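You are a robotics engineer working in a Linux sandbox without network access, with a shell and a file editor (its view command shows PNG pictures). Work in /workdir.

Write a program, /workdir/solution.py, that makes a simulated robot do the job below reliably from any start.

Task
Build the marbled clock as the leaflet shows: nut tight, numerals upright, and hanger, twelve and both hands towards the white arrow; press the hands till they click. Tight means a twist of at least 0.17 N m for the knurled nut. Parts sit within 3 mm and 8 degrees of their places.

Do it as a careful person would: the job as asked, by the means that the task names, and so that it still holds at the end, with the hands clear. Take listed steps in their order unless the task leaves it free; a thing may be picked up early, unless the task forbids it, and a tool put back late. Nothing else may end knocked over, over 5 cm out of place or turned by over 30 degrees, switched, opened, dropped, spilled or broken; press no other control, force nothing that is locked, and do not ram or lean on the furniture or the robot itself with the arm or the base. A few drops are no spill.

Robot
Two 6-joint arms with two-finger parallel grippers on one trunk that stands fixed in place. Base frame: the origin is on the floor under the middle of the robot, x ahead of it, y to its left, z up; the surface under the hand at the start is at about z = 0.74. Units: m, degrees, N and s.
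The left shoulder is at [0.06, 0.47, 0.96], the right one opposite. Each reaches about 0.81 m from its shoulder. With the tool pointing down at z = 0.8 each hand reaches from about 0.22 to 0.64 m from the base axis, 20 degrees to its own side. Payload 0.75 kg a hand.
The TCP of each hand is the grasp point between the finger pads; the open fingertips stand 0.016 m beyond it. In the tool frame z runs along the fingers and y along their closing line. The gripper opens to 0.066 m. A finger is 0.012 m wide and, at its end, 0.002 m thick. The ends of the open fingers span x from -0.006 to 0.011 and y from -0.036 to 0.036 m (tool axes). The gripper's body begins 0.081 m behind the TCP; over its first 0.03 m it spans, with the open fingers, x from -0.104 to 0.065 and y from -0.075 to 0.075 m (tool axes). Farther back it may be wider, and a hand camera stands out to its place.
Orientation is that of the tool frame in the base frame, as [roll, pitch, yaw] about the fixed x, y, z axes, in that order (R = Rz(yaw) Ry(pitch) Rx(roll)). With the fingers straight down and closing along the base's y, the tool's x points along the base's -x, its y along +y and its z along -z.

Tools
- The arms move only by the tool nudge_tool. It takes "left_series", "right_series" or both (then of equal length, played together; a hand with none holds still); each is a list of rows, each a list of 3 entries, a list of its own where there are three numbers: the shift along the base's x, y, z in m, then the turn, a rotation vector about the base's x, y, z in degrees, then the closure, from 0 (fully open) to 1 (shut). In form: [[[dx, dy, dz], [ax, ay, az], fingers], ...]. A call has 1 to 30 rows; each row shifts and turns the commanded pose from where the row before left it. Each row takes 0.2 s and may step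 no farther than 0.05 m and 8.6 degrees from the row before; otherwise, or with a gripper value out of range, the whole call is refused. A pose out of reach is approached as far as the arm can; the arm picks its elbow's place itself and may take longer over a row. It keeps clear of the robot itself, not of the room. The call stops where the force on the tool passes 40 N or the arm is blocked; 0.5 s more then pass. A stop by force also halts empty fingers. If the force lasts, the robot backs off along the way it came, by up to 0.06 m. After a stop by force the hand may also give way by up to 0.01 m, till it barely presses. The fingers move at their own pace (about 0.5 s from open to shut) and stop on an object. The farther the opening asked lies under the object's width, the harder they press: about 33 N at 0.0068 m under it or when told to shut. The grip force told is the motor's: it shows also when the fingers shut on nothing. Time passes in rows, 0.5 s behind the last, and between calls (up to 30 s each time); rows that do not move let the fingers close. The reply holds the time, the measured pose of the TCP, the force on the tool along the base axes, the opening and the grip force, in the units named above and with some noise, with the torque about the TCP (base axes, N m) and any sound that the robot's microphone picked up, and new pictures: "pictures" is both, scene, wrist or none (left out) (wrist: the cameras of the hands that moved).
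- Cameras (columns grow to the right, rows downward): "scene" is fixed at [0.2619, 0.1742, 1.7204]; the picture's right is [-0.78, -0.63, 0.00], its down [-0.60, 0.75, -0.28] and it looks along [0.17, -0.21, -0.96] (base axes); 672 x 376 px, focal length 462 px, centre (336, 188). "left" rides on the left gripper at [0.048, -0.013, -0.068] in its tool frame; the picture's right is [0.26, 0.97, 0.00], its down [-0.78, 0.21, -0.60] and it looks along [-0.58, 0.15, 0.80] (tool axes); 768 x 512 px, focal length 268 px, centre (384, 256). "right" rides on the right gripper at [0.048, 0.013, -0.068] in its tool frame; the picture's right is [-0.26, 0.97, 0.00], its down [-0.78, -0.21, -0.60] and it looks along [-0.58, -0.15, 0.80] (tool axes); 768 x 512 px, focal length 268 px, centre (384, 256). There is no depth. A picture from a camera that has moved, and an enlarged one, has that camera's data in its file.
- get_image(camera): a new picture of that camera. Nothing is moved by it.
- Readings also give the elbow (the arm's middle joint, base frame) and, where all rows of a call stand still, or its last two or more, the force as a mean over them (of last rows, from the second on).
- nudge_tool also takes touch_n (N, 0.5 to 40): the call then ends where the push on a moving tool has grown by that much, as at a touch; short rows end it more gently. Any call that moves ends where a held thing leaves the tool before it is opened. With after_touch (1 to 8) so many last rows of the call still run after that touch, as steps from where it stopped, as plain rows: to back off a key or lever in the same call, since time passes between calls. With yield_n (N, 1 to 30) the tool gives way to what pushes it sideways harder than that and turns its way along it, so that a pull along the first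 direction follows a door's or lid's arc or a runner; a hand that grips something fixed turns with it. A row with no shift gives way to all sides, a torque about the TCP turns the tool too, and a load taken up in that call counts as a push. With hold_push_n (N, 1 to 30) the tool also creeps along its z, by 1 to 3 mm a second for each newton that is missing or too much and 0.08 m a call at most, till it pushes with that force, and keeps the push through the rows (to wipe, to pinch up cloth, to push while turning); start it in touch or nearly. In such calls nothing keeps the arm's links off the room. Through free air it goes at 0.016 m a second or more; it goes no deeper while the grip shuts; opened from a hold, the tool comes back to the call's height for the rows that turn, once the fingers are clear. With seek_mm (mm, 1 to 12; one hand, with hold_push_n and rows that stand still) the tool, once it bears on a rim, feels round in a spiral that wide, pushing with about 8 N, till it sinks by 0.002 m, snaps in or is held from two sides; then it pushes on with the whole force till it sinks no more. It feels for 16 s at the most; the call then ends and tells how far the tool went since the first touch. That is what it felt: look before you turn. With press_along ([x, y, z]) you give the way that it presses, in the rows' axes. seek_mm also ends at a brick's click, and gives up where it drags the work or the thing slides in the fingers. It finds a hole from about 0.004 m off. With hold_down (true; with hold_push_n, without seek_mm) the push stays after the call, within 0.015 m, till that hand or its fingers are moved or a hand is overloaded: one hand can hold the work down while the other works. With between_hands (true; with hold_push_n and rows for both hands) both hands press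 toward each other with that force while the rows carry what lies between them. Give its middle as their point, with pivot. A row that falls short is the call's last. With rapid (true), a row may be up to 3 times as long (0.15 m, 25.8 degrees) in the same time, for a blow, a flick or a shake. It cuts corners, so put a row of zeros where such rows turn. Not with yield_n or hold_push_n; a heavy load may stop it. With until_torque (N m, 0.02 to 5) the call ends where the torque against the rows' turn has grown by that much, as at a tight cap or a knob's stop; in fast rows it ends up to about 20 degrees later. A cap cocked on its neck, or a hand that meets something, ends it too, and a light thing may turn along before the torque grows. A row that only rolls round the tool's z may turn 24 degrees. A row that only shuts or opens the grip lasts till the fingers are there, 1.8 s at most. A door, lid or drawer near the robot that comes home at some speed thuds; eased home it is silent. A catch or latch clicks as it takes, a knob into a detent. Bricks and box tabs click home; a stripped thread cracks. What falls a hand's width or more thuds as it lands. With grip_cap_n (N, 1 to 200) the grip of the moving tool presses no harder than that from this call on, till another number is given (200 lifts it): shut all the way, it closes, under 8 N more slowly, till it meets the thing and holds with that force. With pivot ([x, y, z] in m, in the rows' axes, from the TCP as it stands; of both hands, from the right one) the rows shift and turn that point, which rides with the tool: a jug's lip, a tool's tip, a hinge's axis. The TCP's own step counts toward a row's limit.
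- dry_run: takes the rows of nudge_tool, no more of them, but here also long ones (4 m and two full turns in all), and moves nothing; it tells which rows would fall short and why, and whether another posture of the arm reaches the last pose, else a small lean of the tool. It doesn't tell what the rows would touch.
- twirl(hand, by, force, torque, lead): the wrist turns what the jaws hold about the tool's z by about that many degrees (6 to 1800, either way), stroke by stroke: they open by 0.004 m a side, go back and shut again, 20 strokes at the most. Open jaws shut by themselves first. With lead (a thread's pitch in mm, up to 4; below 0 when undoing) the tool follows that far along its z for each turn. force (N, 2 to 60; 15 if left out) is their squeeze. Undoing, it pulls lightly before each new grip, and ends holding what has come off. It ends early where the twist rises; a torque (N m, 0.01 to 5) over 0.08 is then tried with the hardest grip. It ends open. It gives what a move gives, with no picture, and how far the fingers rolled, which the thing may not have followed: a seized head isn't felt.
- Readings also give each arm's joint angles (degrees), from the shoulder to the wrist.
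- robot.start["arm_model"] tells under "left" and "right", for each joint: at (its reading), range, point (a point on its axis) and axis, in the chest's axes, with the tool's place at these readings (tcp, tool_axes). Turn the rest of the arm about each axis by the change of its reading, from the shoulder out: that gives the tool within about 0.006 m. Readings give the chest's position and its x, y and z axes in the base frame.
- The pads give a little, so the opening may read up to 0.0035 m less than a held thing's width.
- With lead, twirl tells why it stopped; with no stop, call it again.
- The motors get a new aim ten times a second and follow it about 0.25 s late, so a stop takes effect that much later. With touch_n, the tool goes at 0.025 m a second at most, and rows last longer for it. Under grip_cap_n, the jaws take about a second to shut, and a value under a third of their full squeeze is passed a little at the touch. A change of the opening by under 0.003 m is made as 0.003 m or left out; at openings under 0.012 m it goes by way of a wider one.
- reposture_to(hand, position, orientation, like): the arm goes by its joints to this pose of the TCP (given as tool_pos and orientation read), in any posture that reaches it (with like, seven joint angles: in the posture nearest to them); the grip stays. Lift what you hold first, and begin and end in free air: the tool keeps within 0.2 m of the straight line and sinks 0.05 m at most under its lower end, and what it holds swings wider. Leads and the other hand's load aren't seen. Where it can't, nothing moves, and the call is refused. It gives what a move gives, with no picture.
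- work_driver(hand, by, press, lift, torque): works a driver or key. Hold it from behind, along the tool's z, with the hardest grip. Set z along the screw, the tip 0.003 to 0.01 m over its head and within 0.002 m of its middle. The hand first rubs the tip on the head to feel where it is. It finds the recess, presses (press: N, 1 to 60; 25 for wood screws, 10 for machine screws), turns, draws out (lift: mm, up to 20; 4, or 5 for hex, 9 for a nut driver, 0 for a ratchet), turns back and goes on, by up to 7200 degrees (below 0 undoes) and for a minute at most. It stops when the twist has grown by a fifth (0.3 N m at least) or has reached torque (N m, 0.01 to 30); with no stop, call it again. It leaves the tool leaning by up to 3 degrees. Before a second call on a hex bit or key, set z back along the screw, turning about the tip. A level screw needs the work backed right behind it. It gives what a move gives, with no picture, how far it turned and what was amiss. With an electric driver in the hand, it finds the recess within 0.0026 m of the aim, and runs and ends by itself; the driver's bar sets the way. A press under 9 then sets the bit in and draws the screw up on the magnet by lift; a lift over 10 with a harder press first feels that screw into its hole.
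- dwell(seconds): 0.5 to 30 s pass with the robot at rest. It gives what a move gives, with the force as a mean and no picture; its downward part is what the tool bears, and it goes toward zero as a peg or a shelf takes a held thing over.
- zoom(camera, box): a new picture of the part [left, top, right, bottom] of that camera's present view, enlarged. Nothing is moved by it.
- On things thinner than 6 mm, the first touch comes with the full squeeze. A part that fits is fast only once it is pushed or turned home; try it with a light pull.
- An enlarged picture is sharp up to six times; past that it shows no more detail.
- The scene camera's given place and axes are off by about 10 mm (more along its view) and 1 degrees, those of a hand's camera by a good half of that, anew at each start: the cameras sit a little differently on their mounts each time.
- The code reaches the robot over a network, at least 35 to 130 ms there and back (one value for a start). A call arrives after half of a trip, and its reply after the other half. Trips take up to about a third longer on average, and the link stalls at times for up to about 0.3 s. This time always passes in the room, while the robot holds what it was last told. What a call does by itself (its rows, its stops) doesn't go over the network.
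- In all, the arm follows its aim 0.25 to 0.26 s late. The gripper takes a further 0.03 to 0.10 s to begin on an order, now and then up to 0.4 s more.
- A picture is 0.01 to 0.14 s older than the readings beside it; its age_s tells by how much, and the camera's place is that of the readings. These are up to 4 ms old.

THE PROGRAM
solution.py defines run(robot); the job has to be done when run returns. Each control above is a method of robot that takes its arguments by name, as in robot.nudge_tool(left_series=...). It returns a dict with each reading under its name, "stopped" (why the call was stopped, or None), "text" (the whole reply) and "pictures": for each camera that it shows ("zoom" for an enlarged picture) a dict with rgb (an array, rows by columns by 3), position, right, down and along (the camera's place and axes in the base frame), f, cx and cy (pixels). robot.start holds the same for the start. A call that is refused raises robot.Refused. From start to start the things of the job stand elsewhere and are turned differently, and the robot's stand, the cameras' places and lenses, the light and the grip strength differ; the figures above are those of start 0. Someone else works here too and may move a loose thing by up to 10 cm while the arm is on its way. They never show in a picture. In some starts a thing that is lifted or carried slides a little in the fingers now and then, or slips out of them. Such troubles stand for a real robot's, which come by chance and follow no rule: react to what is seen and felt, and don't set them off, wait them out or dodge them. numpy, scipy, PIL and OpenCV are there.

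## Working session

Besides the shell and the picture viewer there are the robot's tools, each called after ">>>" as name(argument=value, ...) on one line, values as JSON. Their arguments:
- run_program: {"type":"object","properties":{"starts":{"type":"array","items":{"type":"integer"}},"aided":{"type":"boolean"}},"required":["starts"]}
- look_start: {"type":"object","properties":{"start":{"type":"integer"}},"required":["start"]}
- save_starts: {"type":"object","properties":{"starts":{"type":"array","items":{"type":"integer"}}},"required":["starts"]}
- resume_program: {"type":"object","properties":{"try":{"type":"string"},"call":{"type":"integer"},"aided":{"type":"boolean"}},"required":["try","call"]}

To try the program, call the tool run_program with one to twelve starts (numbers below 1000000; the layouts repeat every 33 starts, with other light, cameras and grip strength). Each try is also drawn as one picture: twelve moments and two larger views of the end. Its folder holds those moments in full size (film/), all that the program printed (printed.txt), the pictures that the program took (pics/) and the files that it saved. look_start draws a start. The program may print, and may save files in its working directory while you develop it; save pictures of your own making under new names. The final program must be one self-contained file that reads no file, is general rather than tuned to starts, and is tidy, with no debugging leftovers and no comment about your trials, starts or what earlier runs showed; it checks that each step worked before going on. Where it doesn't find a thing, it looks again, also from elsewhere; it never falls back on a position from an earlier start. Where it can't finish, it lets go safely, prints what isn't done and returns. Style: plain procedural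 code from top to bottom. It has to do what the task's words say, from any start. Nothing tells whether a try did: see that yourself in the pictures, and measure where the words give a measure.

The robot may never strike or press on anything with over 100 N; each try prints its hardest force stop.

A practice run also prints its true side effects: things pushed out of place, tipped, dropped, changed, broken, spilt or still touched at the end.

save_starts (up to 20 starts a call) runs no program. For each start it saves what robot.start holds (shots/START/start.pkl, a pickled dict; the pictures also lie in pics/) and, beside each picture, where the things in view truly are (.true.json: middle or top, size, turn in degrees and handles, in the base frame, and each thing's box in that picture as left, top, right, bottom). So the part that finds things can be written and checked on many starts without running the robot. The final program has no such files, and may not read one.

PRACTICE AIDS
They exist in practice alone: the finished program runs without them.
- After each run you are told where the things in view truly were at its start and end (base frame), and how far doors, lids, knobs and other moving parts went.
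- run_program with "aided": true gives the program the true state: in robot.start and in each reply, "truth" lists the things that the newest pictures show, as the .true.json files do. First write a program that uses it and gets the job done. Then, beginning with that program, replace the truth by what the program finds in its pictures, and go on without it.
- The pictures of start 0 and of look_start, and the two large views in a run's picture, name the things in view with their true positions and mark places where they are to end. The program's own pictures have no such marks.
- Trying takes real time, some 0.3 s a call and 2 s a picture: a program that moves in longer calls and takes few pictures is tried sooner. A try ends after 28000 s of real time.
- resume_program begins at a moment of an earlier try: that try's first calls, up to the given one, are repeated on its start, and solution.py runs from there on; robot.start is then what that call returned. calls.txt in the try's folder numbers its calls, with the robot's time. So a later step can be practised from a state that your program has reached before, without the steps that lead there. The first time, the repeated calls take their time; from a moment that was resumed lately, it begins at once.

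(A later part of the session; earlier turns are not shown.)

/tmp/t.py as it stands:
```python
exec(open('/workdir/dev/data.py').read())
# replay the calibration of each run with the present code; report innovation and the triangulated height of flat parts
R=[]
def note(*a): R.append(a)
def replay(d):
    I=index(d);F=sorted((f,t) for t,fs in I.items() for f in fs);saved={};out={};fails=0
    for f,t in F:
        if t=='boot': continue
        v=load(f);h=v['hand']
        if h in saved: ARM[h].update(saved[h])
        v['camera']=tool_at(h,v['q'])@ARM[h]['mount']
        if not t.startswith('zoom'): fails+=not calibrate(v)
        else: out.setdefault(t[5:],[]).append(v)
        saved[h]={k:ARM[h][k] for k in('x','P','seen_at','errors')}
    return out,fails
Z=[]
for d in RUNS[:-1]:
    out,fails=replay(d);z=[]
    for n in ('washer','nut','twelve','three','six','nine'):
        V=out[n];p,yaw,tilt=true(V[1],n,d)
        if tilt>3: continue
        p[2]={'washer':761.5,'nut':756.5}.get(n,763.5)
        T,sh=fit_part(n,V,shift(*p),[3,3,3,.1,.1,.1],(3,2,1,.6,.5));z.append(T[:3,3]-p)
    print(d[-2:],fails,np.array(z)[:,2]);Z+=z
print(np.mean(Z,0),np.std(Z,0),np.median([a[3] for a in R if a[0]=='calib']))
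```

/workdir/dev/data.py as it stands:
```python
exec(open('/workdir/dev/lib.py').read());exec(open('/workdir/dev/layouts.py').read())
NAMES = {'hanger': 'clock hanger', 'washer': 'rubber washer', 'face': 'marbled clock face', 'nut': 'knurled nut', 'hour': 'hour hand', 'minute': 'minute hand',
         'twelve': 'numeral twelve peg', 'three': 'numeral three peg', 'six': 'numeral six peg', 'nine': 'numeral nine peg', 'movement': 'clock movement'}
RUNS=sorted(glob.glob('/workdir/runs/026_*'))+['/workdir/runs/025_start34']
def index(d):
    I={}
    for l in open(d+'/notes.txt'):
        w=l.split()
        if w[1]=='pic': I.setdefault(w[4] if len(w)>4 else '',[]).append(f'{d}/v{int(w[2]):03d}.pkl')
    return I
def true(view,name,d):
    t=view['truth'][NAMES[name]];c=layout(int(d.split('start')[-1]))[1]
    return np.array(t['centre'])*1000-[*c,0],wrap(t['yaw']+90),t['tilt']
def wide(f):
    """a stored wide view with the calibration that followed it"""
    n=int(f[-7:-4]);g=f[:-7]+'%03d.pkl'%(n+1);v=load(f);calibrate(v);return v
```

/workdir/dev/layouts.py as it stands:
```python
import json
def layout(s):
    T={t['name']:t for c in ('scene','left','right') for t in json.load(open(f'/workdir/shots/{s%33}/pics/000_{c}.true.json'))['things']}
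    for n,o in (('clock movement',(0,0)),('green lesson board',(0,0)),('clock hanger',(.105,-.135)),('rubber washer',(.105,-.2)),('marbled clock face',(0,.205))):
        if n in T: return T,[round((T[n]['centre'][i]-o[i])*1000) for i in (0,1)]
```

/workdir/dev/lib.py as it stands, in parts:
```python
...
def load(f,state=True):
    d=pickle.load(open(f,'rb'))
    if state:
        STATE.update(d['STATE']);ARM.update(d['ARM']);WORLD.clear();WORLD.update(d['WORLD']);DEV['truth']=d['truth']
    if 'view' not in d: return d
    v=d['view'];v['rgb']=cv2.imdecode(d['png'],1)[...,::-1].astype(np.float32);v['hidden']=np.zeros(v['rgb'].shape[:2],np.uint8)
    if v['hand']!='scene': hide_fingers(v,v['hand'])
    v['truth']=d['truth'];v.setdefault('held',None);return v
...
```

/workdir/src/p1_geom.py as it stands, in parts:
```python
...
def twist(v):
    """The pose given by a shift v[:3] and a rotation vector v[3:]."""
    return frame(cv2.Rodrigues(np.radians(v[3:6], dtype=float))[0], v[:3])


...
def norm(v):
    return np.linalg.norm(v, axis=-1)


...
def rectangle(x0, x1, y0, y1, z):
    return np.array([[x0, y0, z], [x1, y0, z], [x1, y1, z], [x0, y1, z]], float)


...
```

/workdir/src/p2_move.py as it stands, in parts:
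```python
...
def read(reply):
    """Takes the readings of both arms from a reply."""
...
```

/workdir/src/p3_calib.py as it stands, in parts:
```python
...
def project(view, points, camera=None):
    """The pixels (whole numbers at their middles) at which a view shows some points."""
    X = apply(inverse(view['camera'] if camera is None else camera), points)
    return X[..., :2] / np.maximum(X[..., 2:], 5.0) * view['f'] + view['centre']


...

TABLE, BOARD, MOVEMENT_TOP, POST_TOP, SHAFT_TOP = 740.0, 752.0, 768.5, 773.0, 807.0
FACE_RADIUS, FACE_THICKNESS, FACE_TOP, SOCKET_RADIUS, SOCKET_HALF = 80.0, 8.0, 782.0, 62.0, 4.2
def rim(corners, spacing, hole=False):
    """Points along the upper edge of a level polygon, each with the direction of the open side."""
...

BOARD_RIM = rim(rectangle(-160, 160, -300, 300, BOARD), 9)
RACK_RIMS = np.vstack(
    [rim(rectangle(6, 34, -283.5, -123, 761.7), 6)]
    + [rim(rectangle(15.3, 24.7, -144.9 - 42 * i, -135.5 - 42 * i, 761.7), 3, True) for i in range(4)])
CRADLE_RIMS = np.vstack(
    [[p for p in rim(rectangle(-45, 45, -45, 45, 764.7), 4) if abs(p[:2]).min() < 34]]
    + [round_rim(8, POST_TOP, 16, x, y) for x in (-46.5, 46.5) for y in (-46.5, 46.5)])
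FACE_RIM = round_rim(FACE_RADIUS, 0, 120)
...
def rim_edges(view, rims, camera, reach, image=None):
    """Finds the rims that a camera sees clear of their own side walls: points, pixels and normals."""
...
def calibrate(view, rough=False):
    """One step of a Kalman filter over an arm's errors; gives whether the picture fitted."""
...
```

View /workdir/pics/a.png

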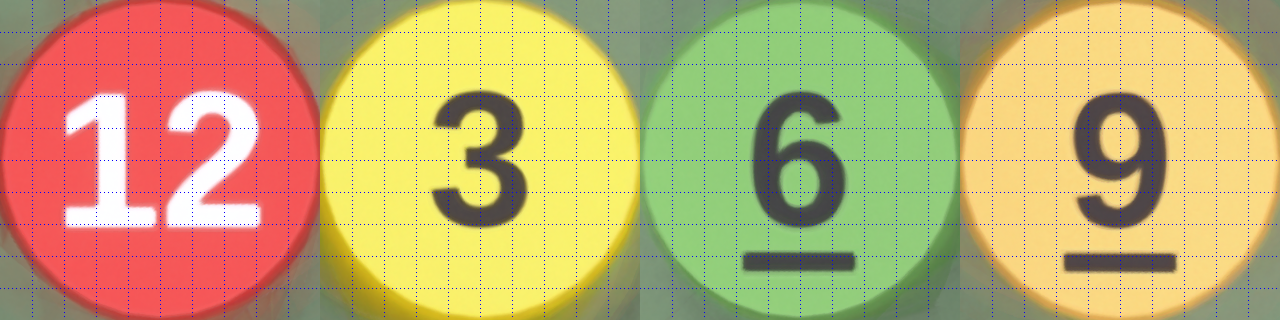

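```bash
cd /workdir && cat > /tmp/t3.py <<'EOF'
exec(open('/workdir/dev/data.py').read())
groups={'board':BOARD_RIM,'rack':RACK_RIMS[:-32],'holes':RACK_RIMS[-32:],'cradle':CRADLE_RIMS[:-64],'posts':CRADLE_RIMS[-64:]}
print(len(RACK_RIMS))
groups['rack']=rim(rectangle(6, 34, -283.5, -123, 761.7), 6);groups['holes']=RACK_RIMS[len(groups['rack']):]
names=[g+'_'+k for g in groups for k in('out','z','x','y')]+['post_r','f','k1','rack_end']
N=len(names);H=np.zeros((N,N));g=np.zeros(N)
for d in RUNS[:-1]:
    I=index(d)
    for t,fs in I.items():
        if t!='survey' and not t.startswith('wide'): continue
        for f in fs:
            v=load(f)
            if not calibrate(v): continue
            A=[];r=[];cam=v['camera']
            for gi,(gn,rims) in enumerate(groups.items()):
                X,e,n=rim_edges(v,rims,cam,2,(v['rgb'][...,1]-v['rgb'][...,0])/30 if gn=='board' else None)
                if not len(X): continue
                o=rims[[norm(rims[:,:3]-x).argmin() for x in X],3:]
                m=lambda X,c=cam:((project(v,X,c)-e)*n).sum(1)
                r0=m(X);J=np.zeros((len(X),6+N))
                for k in range(6): J[:,k]=(m(X,cam@twist(.01*np.eye(6)[k]))-r0)/.01
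                for k,dx in enumerate((o,[0,0,1],[1,0,0],[0,1,0])): J[:,6+4*gi+k]=(m(X+.01*np.array(dx))-r0)/.01
                if gn=='posts': J[:,6+N-4]=(m(X+.01*np.sign(X)*[1,1,0])-r0)/.01
                if gn=='rack': J[:,6+N-1]=(m(X+.01*o*(abs(o[:,1:2])>.5))-r0)/.01
                p=e-v['centre'];J[:,6+N-3]=(p*n).sum(1)*.01;J[:,6+N-2]=(p*n).sum(1)*.01*(norm(p)/v['f'])**2
                A.append(J);r.append(r0)
            A=np.vstack(A);r=np.concatenate(r);w=1/(1+(r/.5)**2)**2/.3**2
            h=A.T@(A*w[:,None]);b=A.T@(r*w);h[:6,:6]+=np.diag([.1]*3+[1]*3)
            K=np.linalg.solve(h[:6,:6],h[:6,6:]);H+=h[6:,6:]-h[6:,:6]@K;g+=b[6:]-K.T@b[:6]
for fix in (['f','k1'],['k1'],[]):
    P=np.diag([1e8 if n in fix+['board_z','board_x','board_y'] else .3 for n in names])
    x=-np.linalg.solve(H+P,g);sd=np.sqrt(np.diag(np.linalg.inv(H+P)))
    print(' '.join('%s %.2f(%.2f)'%a for a in zip(names,x,sd) if a[2]>1e-3))
EOF
python3 /tmp/t3.py
```

```text
108
board_out -0.46(0.02) rack_out 0.01(0.00) rack_z 0.51(0.02) rack_x -0.01(0.01) rack_y 0.23(0.02) holes_out 0.01(0.00) holes_z 0.56(0.02) holes_x -0.02(0.01) holes_y 0.22(0.01) cradle_out -0.06(0.01) cradle_z -0.23(0.02) cradle_x -0.04(0.01) cradle_y 0.02(0.02) posts_out -0.04(0.01) posts_z 0.16(0.02) posts_x -0.04(0.01) posts_y -0.01(0.02) post_r 0.22(0.01) rack_end -0.23(0.02)
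board_out -0.48(0.02) rack_out 0.01(0.00) rack_z 0.55(0.02) rack_x 0.00(0.01) rack_y 0.23(0.02) holes_out 0.01(0.00) holes_z 0.60(0.02) holes_x -0.00(0.01) holes_y 0.22(0.01) cradle_out -0.06(0.01) cradle_z -0.16(0.02) cradle_x -0.02(0.01) cradle_y 0.01(0.02) posts_out -0.04(0.01) posts_z 0.27(0.02) posts_x -0.01(0.01) posts_y -0.02(0.02) post_r 0.22(0.01) f 0.69(0.08) rack_end -0.23(0.02)
board_out -0.50(0.02) rack_out 0.01(0.00) rack_z 0.54(0.02) rack_x 0.00(0.01) rack_y 0.24(0.02) holes_out 0.01(0.00) holes_z 0.59(0.02) holes_x -0.00(0.01) holes_y 0.23(0.02) cradle_out -0.06(0.01) cradle_z -0.18(0.02) cradle_x -0.02(0.01) cradle_y 0.00(0.02) posts_out -0.04(0.01) posts_z 0.26(0.03) posts_x -0.01(0.01) posts_y -0.03(0.02) post_r 0.22(0.01) f 0.71(0.08) k1 -0.01(0.00) rack_end -0.23(0.02)
```

```bash
cd /workdir && python3 - <<'EOF'
s=open('/workdir/src/p3_calib.py').read()
s=s.replace("rim(rectangle(-160, 160, -300, 300, BOARD), 9)","rim(rectangle(-159.5, 159.5, -299.5, 299.5, BOARD), 9)")
s=s.replace("rectangle(6, 34, -283.5, -123, 761.7)","rectangle(6, 34, -283, -123, RACK_TOP)").replace("-144.9 - 42 * i, -135.5 - 42 * i, 761.7","-144.7 - 42 * i, -135.3 - 42 * i, RACK_TOP")
s=s.replace("764.7","764.5").replace("(-46.5, 46.5)","(-46.7, 46.7)")
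s=s.replace("TABLE, BOARD, MOVEMENT_TOP, POST_TOP, SHAFT_TOP = 740.0, 752.0, 768.5, 773.0, 807.0","TABLE, BOARD, RACK_TOP, POST_TOP, SHAFT_TOP = 740.0, 752.0, 762.1, 773.1, 807.0")
open('/workdir/src/p3_calib.py','w').write(s)
EOF
python3 /tmp/t.py | tail -5; python3 - <<'EOF'
import pickle,cv2,numpy as np
M=pickle.load(open('/workdir/dev/numerals.pkl','rb'))
rows=[]
for n,im in M.items():
    g=im[...,1].astype(np.float32);bg=np.median(g[100:220,20:50]);ink=abs(g-bg);ink/=np.percentile(ink[60:280,60:260],97)
    # 0.5 mm cells: x -6.5..6.5, up 4.5..-7
    c=cv2.resize(ink[88:272,56:264],(26,23),interpolation=cv2.INTER_AREA)
    w=26 if n=='twelve' else 14
    rows.append([''.join('#' if x>.66 else '+' if x>.3 else '.' for x in r[13-w//2:13+w//2]) for r in c])
for r in zip(*rows): print('    '+' '.join(r))
EOF
```

```text
53 0 [1.91 2.22 1.67 1.31 0.71]
55 0 [0.76 0.77 0.5  1.08 0.01 0.54]
60 0 [0.36 1.42 1.47 0.05 0.55 1.19]
64 0 [0.91 0.15 0.89 0.27 0.91]
[-0.02  0.09  0.74] [0.19 0.24 0.57] 0.9096774193548387
    ......++.........+++++.... .....++++..... .....++++..... .....++++.....
    ....####+......+#######+.. ...########... ...+######+... ...+######+...
    ..+######......#########+. ..##########.. ...########+.. ..+########...
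    .+#######.....####+.+####. .+###...+###.. ..####..+###.. ..###+..####..
    .###+####.....###+...+###. .+##+....###+. .+###....++... .+###....###..
    .++..####.....+++....+###. .........###+. .+##+......... .###+....###+.
    .....####............####. ........+###.. .###+..++..... .###+....+###.
    .....####...........+###+. .....++####+.. .###+#####+... .+###....####.
    .....####..........+####.. .....####+.... .##########+.. .+###+..+####.
    .....####.........+####... .....######... .####+..+###.. ..###########.
    .....####........+####.... ........+###.. .###+....###+. ...######+###.
    .....####.......#####..... .........+##+. .###+....+##+. ....++++.+##+.
    .....####......+###+...... .+++.....+###. .+##+....+##+. .........###+.
    .....####.....+###+....... .###+....####. .+###....###+. ..+++....###..
    .....####.....####+++++++. .+###+..+###+. ..###+..+###.. ..###+..###+..
    .###########+.###########+ ..##########.. ..+########+.. ..#########...
    .###########+.###########+ ...+#######... ...+######+... ...#######....
    .+++++++++++..+++++++++++. .....++++..... .....++++..... .....+++......
    .......................... .............. .............. ..............
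    .......................... .............. .............. ..............
    .......................... .............. ++++++++++++++ +++++++++++++.
    .......................... .............. ############## ##############
    .......................... .............. ############## ##############
```

```bash
cd /workdir && ls -la . src exp dev && cat build.sh && wc -l src/*.py && cat src/p1_geom.py
```

```text
.:
total 112
drwxr-xr-x 10 agent agent  4096 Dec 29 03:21 .
drwxr-xr-x 22 root  root   4096 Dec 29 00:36 ..
-rwxr-xr-x  1 agent agent   219 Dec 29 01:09 build.sh
drwxr-xr-x  2 agent agent  4096 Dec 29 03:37 dev
drwxr-xr-x  2 agent agent  4096 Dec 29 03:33 exp
drwxr-xr-x  2 agent agent  4096 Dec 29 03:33 pics
drwxr-xr-x 52 agent agent  4096 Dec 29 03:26 runs
drwxr-xr-x 40 agent agent  4096 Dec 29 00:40 shots
-rw-r--r--  1 agent agent 49899 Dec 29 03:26 solution.py
drwxr-xr-x  2 agent agent  4096 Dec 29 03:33 src
drwxr-xr-x  2 agent agent  4096 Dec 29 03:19 src_ctx3
drwxr-xr-x  3 agent agent  4096 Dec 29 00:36 start0
-rw-r--r--  1 agent agent   670 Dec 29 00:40 tab.py
-rw-r--r--  1 agent agent   595 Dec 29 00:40 tab2.py

dev:
total 1468
drwxr-xr-x  2 agent agent    4096 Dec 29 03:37 .
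drwxr-xr-x 10 agent agent    4096 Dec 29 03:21 ..
-rw-r--r--  1 agent agent    4330 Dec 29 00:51 ba.py
-rw-r--r--  1 agent agent    1733 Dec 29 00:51 ba2.py
-rw-r--r--  1 agent agent    2698 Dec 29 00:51 ba3.py
-rw-r--r--  1 agent agent    2132 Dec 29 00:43 base0.py
-rw-r--r--  1 agent agent     996 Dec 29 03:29 data.py
-rw-r--r--  1 agent agent    3717 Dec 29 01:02 fing.py
-rw-r--r--  1 agent agent    2740 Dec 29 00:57 kin.py
-rwxr-xr-x  1 agent agent     306 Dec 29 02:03 last.sh
-rw-r--r--  1 agent agent     410 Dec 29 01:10 layouts.py
-rw-r--r--  1 agent agent    3540 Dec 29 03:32 lib.py
-rw-r--r--  1 agent agent     408 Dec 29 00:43 mont.py
-rw-r--r--  1 agent agent 1229144 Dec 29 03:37 numerals.pkl
-rw-r--r--  1 agent agent    2100 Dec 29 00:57 off.py
-rw-r--r--  1 agent agent  199982 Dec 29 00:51 ps.pkl
-rw-r--r--  1 agent agent     445 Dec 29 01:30 show.py
-rw-r--r--  1 agent agent    1017 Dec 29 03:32 t_search.py

exp:
total 60
drwxr-xr-x  2 agent agent 4096 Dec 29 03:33 .
drwxr-xr-x 10 agent agent 4096 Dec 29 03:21 ..
-rw-r--r--  1 agent agent 4801 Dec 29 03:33 common.py
-rw-r--r--  1 agent agent 1126 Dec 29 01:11 e1.py
-rw-r--r--  1 agent agent 1468 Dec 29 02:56 e10.py
-rw-r--r--  1 agent agent 1038 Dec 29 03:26 e11.py
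-rw-r--r--  1 agent agent  994 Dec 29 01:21 e2.py
-rw-r--r--  1 agent agent 2271 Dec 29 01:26 e3.py
-rw-r--r--  1 agent agent 1546 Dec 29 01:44 e4.py
-rw-r--r--  1 agent agent  792 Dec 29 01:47 e5.py
-rw-r--r--  1 agent agent 1303 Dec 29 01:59 e6.py
-rw-r--r--  1 agent agent 1081 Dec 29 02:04 e7.py
-rw-r--r--  1 agent agent 1964 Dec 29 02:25 e8.py
-rw-r--r--  1 agent agent 2114 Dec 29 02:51 e9.py

src:
total 72
drwxr-xr-x  2 agent agent  4096 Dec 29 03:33 .
drwxr-xr-x 10 agent agent  4096 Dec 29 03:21 ..
-rw-r--r--  1 agent agent  2171 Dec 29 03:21 dev_hooks.py
-rw-r--r--  1 agent agent  6119 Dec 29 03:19 p1_geom.py
-rw-r--r--  1 agent agent  8016 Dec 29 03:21 p2_move.py
-rw-r--r--  1 agent agent 18995 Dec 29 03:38 p3_calib.py
-rw-r--r--  1 agent agent  7912 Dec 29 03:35 p4_models.py
-rw-r--r--  1 agent agent  8440 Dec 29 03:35 p5_see.py
-rw-r--r--  1 agent agent  1587 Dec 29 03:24 p6_face.py
#!/bin/bash
# usage: build.sh [experiment.py]   -> solution.py (development build)
cd /workdir
cat src/p[0-9]*.py src/dev_hooks.py $1 > solution.py
python3 -c "import ast;ast.parse(open('/workdir/solution.py').read())"
   59 src/dev_hooks.py
  179 src/p1_geom.py
  196 src/p2_move.py
  414 src/p3_calib.py
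  160 src/p4_models.py
  160 src/p5_see.py
   32 src/p6_face.py
 1200 total
"""Builds the marbled clock with two arms.

Lengths are in mm and angles in degrees. Poses are 4 x 4 matrices in the board's frame: the origin
lies under the shaft, x points the way of the white arrow, and z is the height over the floor.
"""
import itertools

import cv2
import numpy as np
from scipy import ndimage
from scipy.spatial.transform import Rotation
import pickle, time  #DEV


# ---------------------------------------------------------------- geometry

def frame(rotation=np.eye(3), position=(0, 0, 0)):
    T = np.zeros(np.broadcast_shapes(np.shape(rotation)[:-2], np.shape(position)[:-1]) + (4, 4))
    T[..., :3, :3], T[..., :3, 3], T[..., 3, 3] = rotation, position, 1
    return T


def vector(*parts):
    return np.stack(np.broadcast_arrays(*parts), -1).astype(float)


def shift(x, y, z):
    return frame(position=vector(x, y, z))


def turn(axis, angle):
    """The pose turned by an angle about axis 0 (x), 1 (y) or 2 (z)."""
    c, s = np.cos(np.radians(angle)), np.sin(np.radians(angle))
    i, j = (axis + 1) % 3, (axis + 2) % 3
    T = np.zeros(np.shape(angle) + (4, 4))
    T[..., i, i], T[..., i, j], T[..., j, i], T[..., j, j] = c, -s, s, c
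    T[..., axis, axis] = T[..., 3, 3] = 1
    return T


def twist(v):
    """The pose given by a shift v[:3] and a rotation vector v[3:]."""
    return frame(cv2.Rodrigues(np.radians(v[3:6], dtype=float))[0], v[:3])


def untwist(T):
    return np.r_[T[:3, 3], Rotation.from_matrix(T[:3, :3]).as_rotvec(degrees=True)]


def inverse(T):
    return np.linalg.inv(T)


def apply(T, points):
    """Carries points by a pose; with a stack of poses, by each of them."""
    offset = T[..., :3, 3] if np.ndim(points) == 1 else T[..., None, :3, 3]
    return np.asarray(points) @ np.swapaxes(T[..., :3, :3], -1, -2) + offset


def raised(T, height):
    return shift(0, 0, height) @ T


def wrap(angle):
    return (angle + 180) % 360 - 180


def bearing(v):
    return np.degrees(np.arctan2(v[..., 1], v[..., 0]))


def slope(v):
    """The angle between a direction and straight up."""
    return np.degrees(np.arctan2(norm(v[..., :2]), v[..., 2]))


def norm(v):
    return np.linalg.norm(v, axis=-1)


def ring(radius, z, count=24, x=0.0, y=0.0):
    a = np.arange(count) * 2 * np.pi / count
    return np.c_[x + radius * np.cos(a), y + radius * np.sin(a), np.full(count, float(z))]


def rectangle(x0, x1, y0, y1, z):
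    return np.array([[x0, y0, z], [x1, y0, z], [x1, y1, z], [x0, y1, z]], float)


# ---------------------------------------------------------------- the arms

SIDE = {'right': 1.0, 'left': -1.0}
OTHER = {'right': 'left', 'left': 'right'}
SHOULDER = {'right': np.array([60.0, -470.0, 960.0]), 'left': np.array([60.0, 470.0, 960.0])}
UPPER_ARM, FOREARM, HAND, KNEE = 305.85, 300.0, 199.7, 11.227
JOINT_LOW = np.array([-170, -100, 22, -165, 12, -169])
JOINT_HIGH = np.array([170, 67, 160, 165, 121, 169])
WIDEST = 66.0

STATE = {}   # the robot and the board's place
ARM = {}     # per arm: readings, command, calibration
WORLD = {}   # per part: its pose as last seen


def arccos(x):
    return np.degrees(np.arccos(np.clip(x, -1, 1)))


def forward(hand, q):
    """The tool's pose in the base frame as the motors read it."""
    s, q = SIDE[hand], np.moveaxis(q, -1, 0)
    waist = turn(2, s * q[0])
    fore = waist @ turn(1, q[1] + q[2] - 90)
    T = fore @ turn(0, s * q[3]) @ turn(1, q[4]) @ turn(0, s * q[5]) @ turn(1, 90)
    upper = (waist @ turn(1, q[1] + KNEE))[..., :3, 2]
    T[..., :3, 3] = SHOULDER[hand] + UPPER_ARM * upper + FOREARM * fore[..., :3, 0] + HAND * T[..., :3, 2]
    return T


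def backward(hand, T):
    """The joint angles for a tool pose in the base frame; out of reach, the arm is stretched."""
    s = SIDE[hand]
    wrist = T[..., :3, 3] - HAND * T[..., :3, 2] - SHOULDER[hand]
    d = norm(wrist)
    bend = arccos((d * d - UPPER_ARM ** 2 - FOREARM ** 2) / (2 * UPPER_ARM * FOREARM))
    rise = arccos((d * d + UPPER_ARM ** 2 - FOREARM ** 2) / (2 * UPPER_ARM * d))
    q1, q2 = slope(wrist) - rise - KNEE, bend + KNEE
    M = turn(1, 90 - q1 - q2) @ turn(2, -bearing(wrist)) @ T @ turn(1, -90)
    return vector(s * bearing(wrist), q1, q2, s * bearing(vector(-M[..., 2, 0], M[..., 1, 0])),
                  arccos(M[..., 0, 0]), s * bearing(M[..., 0, [2, 1]]))


def arm_errors(hand, x):
    """Splits an arm's calibration into the stand's pose, the joints' offsets and the tool's offset."""
    stand = shift(*SHOULDER[hand]) @ twist(x[:6]) @ shift(*-SHOULDER[hand])
    return STATE['board_from_base'] @ stand, x[6:12], twist(x[12:18] + x[18:24])


def tool_at(hand, q, x=None):
    """Where the tool truly is, in the board's frame, when the motors read q."""
    stand, offsets, tool = arm_errors(hand, ARM[hand]['x'] if x is None else x)
    return stand @ forward(hand, q + offsets) @ tool


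def joints_for(hand, T):
    """What the motors read when the tool truly is at T."""
    stand, offsets, tool = ARM[hand]['errors']
    return backward(hand, inverse(stand) @ T @ inverse(tool)) - offsets


def tool(hand):
    return tool_at(hand, ARM[hand]['q'])


TIP = np.array([3.5, 0.0, 16.0])   # the middle of the fingertips' edge in the tool's frame


def pinch(point, heading, lean):
    """The tool's pose with its fingertips at a point.

    The camera's side faces the heading, and the fingers lean that way; at a lean of 30 degrees the
    camera is straight over the fingertips.
    """
    return frame(position=point) @ turn(2, heading) @ turn(1, -lean) @ turn(0, 180) @ shift(*-TIP)


def fingertips(T):
    return apply(T, TIP)


def finger_hull(opening, side, length=22.0):
    """The corners of the end of one finger in the tool's frame."""
    return np.array([[x, side * (opening / 2 + y), 16 - d] for d in (0, length)
                     for x in (-1.5 - 0.344 * d, 8.43 + 0.196 * d)
                     for y in (-0.07 + 0.091 * d, 1.59 + 0.449 * d)])


FINGER_ROOT = np.array([[x, y, z] for z, xs, ys in ((-18, (-13, 15), (5, 17)), (-27, (-18, 18), (7, 33)),
                                                    (-65, (-28, 25), (8, 60))) for x in xs for y in ys], float)
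```

```bash
cd /workdir && cat src/p2_move.py src/dev_hooks.py
```

```text
# ---------------------------------------------------------------- moving

# A joint stays put until its command has moved through this much slack, either way.
SLACK = np.array([0.18, 0.72, 0.35, 0.07, 0.1, 0.18])
SAG = np.array([0.0, -1.1, -0.4, 0.0, -0.3, 0.0])
TRAVEL_HEIGHT = 842.0


def read(reply):
    """Takes the readings of both arms from a reply."""
    for hand, arm in ARM.items():
        if hand + '_tool_pos' not in reply:
            continue
        rotation = Rotation.from_euler('xyz', reply[hand + '_orientation'], degrees=True).as_matrix()
        arm['read'] = frame(rotation, np.array(reply[hand + '_tool_pos']) * 1000)
        arm['q'] = backward(hand, arm['read'])
        arm['opening'] = reply[hand + '_opening'] * 1000
        arm['squeeze'] = reply[hand + '_grip_force']
        arm['force'] = np.array(reply[hand + '_wrist_force'])
    STATE['time'] = reply['time']  #DEV
    return reply


def rows_to(hand, goal):
    """The rows of nudge_tool that lead the joints' command to a goal; what rounding leaves over is carried on."""
    arm = ARM[hand]
    for count in itertools.count(1):
        poses = [forward(hand, q) for q in np.linspace(arm['command'], goal, count + 1)]
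        if all(norm(step[:3]) < 45 and norm(step[3:]) < 8.3
               for step in (untwist(inverse(A) @ B) for A, B in zip(poses, poses[1:]))):
            break
    rows = []
    for T in poses[1:]:
        step = np.round(T[:3, 3] - arm['sent'][:3, 3], 1)
        rotation = np.round(untwist(T @ inverse(arm['sent']))[3:], 2)
        arm['sent'] = frame(twist(np.r_[0, 0, 0, rotation])[:3, :3] @ arm['sent'][:3, :3], arm['sent'][:3, 3] + step)
        rows.append([list(step / 1000), list(rotation), float(1 - arm['asked'] / WIDEST)])
    arm['slack'] = np.clip(arm['slack'] + goal - arm['command'], -SLACK, SLACK)
    arm['command'] = goal
    return rows


def assume_command(hand, command, in_step):
    arm = ARM[hand]
    arm['command'], arm['sent'], arm['in_step'] = command, forward(hand, command), in_step


def send(hand, commands, free=True, **options):
    """Leads the joints' command through a list of values. A free move ends with nothing in the tool's way."""
    arm = ARM[hand]
    rows = [row for goal in commands for row in rows_to(hand, np.clip(goal, JOINT_LOW, JOINT_HIGH))]
    for first in range(0, len(rows), 30):
        reply = read(STATE['robot'].nudge_tool(**{hand + '_series': rows[first:first + 30]}, **options))
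        trace('send', hand, reply, len(rows), options)  #DEV
        if reply['stopped']:
            assume_command(hand, arm['q'] + arm['lag'] + arm['slack'], False)
            return reply
    behind = arm['command'] - arm['slack'] - arm['q'] - arm['lag']
    if free and abs(behind).max() < 3:
        arm['lag'] += 0.7 * behind
    elif free:
        note('BEHIND', hand, behind, arm['q'])  #DEV
        arm['in_step'] = False
    return reply


def commands_along(hand, path):
    """The commands that make the joints follow a path, with their slack taken up ahead of each move."""
    arm = ARM[hand]
    slack, last, commands = arm['slack'], arm['command'] - arm['lag'] - arm['slack'], []
    for q in path:
        step = q - last
        moving = abs(step) > 0.02
        slack = np.where(moving, np.sign(step) * SLACK, slack)
        last = np.where(moving, q, last)
        commands.append(last + arm['lag'] + slack)
    return commands


def line(hand, A, B, step):
    """The joint angles along the straight line from tool pose A to B, without A itself."""
    a, b = fingertips(A), fingertips(B)
    rotation = untwist(inverse(A) @ B)[3:]
    count = int(max(1, np.ceil(norm(b - a) / step), np.ceil(norm(rotation) / min(step, 8))))
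    path = []
    for t in np.arange(1, count + 1) / count:
        R = (A @ twist(np.r_[0, 0, 0, rotation * t]))[:3, :3]
        path.append(joints_for(hand, frame(R, a + (b - a) * t - R @ TIP)))
    return path


def aim(hand):
    """The pose that the tool would have if nothing were in its way."""
    arm = ARM[hand]
    return tool_at(hand, arm['command'] - arm['lag'] - arm['slack'])


def glide(hand, T, step=8.0, free=True, **options):
    """Moves straight to T by so many mm a row."""
    return send(hand, commands_along(hand, line(hand, aim(hand), T, step)), free, **options)


def set_posture(hand, q):
    """Goes to the joint angles q in free air and makes the command known again."""
    arm = ARM[hand]
    T = forward(hand, q + SAG)
    orientation = Rotation.from_matrix(T[:3, :3]).as_euler('xyz', degrees=True)
    reply = read(STATE['robot'].reposture_to(hand=hand, position=list(T[:3, 3] / 1000), orientation=list(orientation),
                                             like=list(np.insert(q + SAG, 2, 0))))
    trace('posture', hand, reply)  #DEV
    assume_command(hand, q + SAG, True)
    arm['lag'] = SAG.copy()
    arm['slack'] = np.clip(q - arm['q'], -SLACK, SLACK)


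def at_height(T, height):
    return raised(T, max(0.0, height - fingertips(T)[2]))


def travel(hand, T, height=TRAVEL_HEIGHT):
    """Goes up, over everything on the table and straight down to T."""
    arm = ARM[hand]
    here = aim(hand)
    if norm(untwist(inverse(here) @ T)[3:]) < 12 and norm((fingertips(here) - fingertips(T))[:2]) < 10:
        return glide(hand, T, 15)
    over_here, over_there = at_height(here, height), at_height(T, height)
    path = line(hand, here, over_here, 20)
    if not arm['in_step']:
        send(hand, commands_along(hand, path))
        set_posture(hand, path[-1])
        path = path[-1:]
    start, goal = path[-1], joints_for(hand, over_there)
    path.append(start)
    count = int(np.ceil(abs((goal - start) / [4, 4, 5, 8, 8, 8]).max())) + 1
    for q in np.linspace(start, goal, count + 1)[1:]:
        between = tool_at(hand, q)
        path.append(joints_for(hand, at_height(between, height)) if fingertips(between)[2] < height - 1 else q)
    if fingertips(T)[2] < height:
        path += [goal] + line(hand, over_there, T, 12)
    return send(hand, commands_along(hand, path))


def set_opening(hand, opening, free=True, **options):
    """Opens or shuts the fingers where the tool stands."""
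    ARM[hand]['asked'] = opening
    return send(hand, [ARM[hand]['command']], free, **options)


def miss(hand, T):
    """How far the fingertips are from where they would be at T."""
    return fingertips(T) - fingertips(tool(hand))


def trim(hand, T, tolerance=0.3, tries=4):
    """Brings the fingertips over their place in T by bending the wrist, which has the least slack."""
    arm = ARM[hand]
    for _ in range(tries):
        error = miss(hand, T)[:2]
        if norm(error) < tolerance:
            return True
        here = fingertips(tool(hand))
        J = np.array([fingertips(tool_at(hand, arm['q'] + 0.1 * e)) - here for e in np.eye(6)[3:5]]).T[:2] / 0.1
        q = arm['command'] - arm['lag'] - arm['slack']
        q[3:5] += np.linalg.solve(J.T @ J + 0.05 * np.eye(2), J.T @ error)
        send(hand, commands_along(hand, [q]))
    return norm(miss(hand, T)[:2]) < tolerance


def park(hand):
    """Swings an arm out to its own side, high over the table."""
    arm = ARM[hand]
    if arm['parked']:
        return
    q = np.array([-5.0, -9.0, 108.0, 0.0, 75.0, np.clip(arm['q'][5], -150, 150)])
    travel(hand, tool_at(hand, q), max(TRAVEL_HEIGHT + 40, min(fingertips(tool(hand))[2], 950)))
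    arm['parked'] = True


def use(hand):
    """Clears the table for one arm."""
    park(OTHER[hand])
    ARM[hand]['parked'] = False


STIFFNESS = np.array([43, 265, 227, 10.4, 37, 10.4])   # of the joints, in N m a radian


def yield_for(hand, point, force):
    """How far the joints' command must lead them for a point of the tool to push with a force."""
    q = ARM[hand]['q']
    here = apply(tool_at(hand, q), point)
    levers = np.array([apply(tool_at(hand, q + 0.1 * e), point) - here for e in np.eye(6)]) / np.radians(0.1) / 1000
    lead = np.degrees(levers @ force / STIFFNESS)
    return lead + np.clip(3 * lead, -SLACK, SLACK)


# ---- development hooks (not in the final program)
np.set_printoptions(precision=2, suppress=True, linewidth=200)
DEV = {'n': 0, 'trace': [], 'tag': '', 'truth': {}, 'calls': 0}


def note(*a):
    with open('notes.txt', 'a') as f:
        print('%6.1f' % STATE.get('time', 0), *[round(float(x), 2) if isinstance(x, (float, np.floating)) else x for x in a], file=f)


def trace(kind, hand, reply, *more):
    arm = ARM[hand]
    DEV['trace'].append((kind, hand, reply['time'], arm['q'].copy(), arm['command'].copy(), arm['slack'].copy(), arm['force'], reply.get(hand + '_torque'), arm['opening'], more))
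    extra = [l for l in reply['text'].split('\n') if not l.startswith(('time', 'left', 'right', 'chest'))]
    if reply['stopped'] or extra:
        note('REPLY', hand, reply['stopped'], extra)


def snapshot():
    return {'STATE': {k: v for k, v in STATE.items() if k != 'robot'}, 'ARM': ARM, 'WORLD': WORLD, 'truth': DEV['truth']}


def keep(view, reply):
    DEV['n'] += 1
    view['n'], view['tag'] = DEV['n'], DEV['tag']
    for t in reply.get('truth') or []:
        DEV['truth'][t['name']] = t
    ok, jpg = cv2.imencode('.png', view['rgb'][..., ::-1].astype(np.uint8))
    d = {k: v for k, v in view.items() if k not in ('rgb', 'hidden')}
    pickle.dump({'view': d, 'png': jpg, **snapshot()}, open('v%03d.pkl' % DEV['n'], 'wb'))
    note('pic', DEV['n'], view['hand'], DEV['tag'])


def finish():
    pickle.dump({'trace': DEV['trace'], **snapshot()}, open('end.pkl', 'wb'))


class Counted:
    def __init__(self, robot):
        self.robot, self.start, self.Refused = robot, robot.start, robot.Refused

    def __getattr__(self, name):
        def call(**k):
            DEV['calls'] += 1
            return getattr(self.robot, name)(**k)
        return call


def checkpoint(name):
    pickle.dump({'calls': DEV['calls'], 'n': DEV['n'], **snapshot()}, open('cp_%s.pkl' % name, 'wb'))
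    note('CHECKPOINT', name, 'call', DEV['calls'])


def restore(robot, path):
    d = pickle.load(open(path, 'rb'))
    STATE.update(d['STATE'], robot=Counted(robot)); ARM.update(d['ARM']); WORLD.update(d['WORLD'])
    DEV.update(calls=d['calls'], truth=d['truth'])
```

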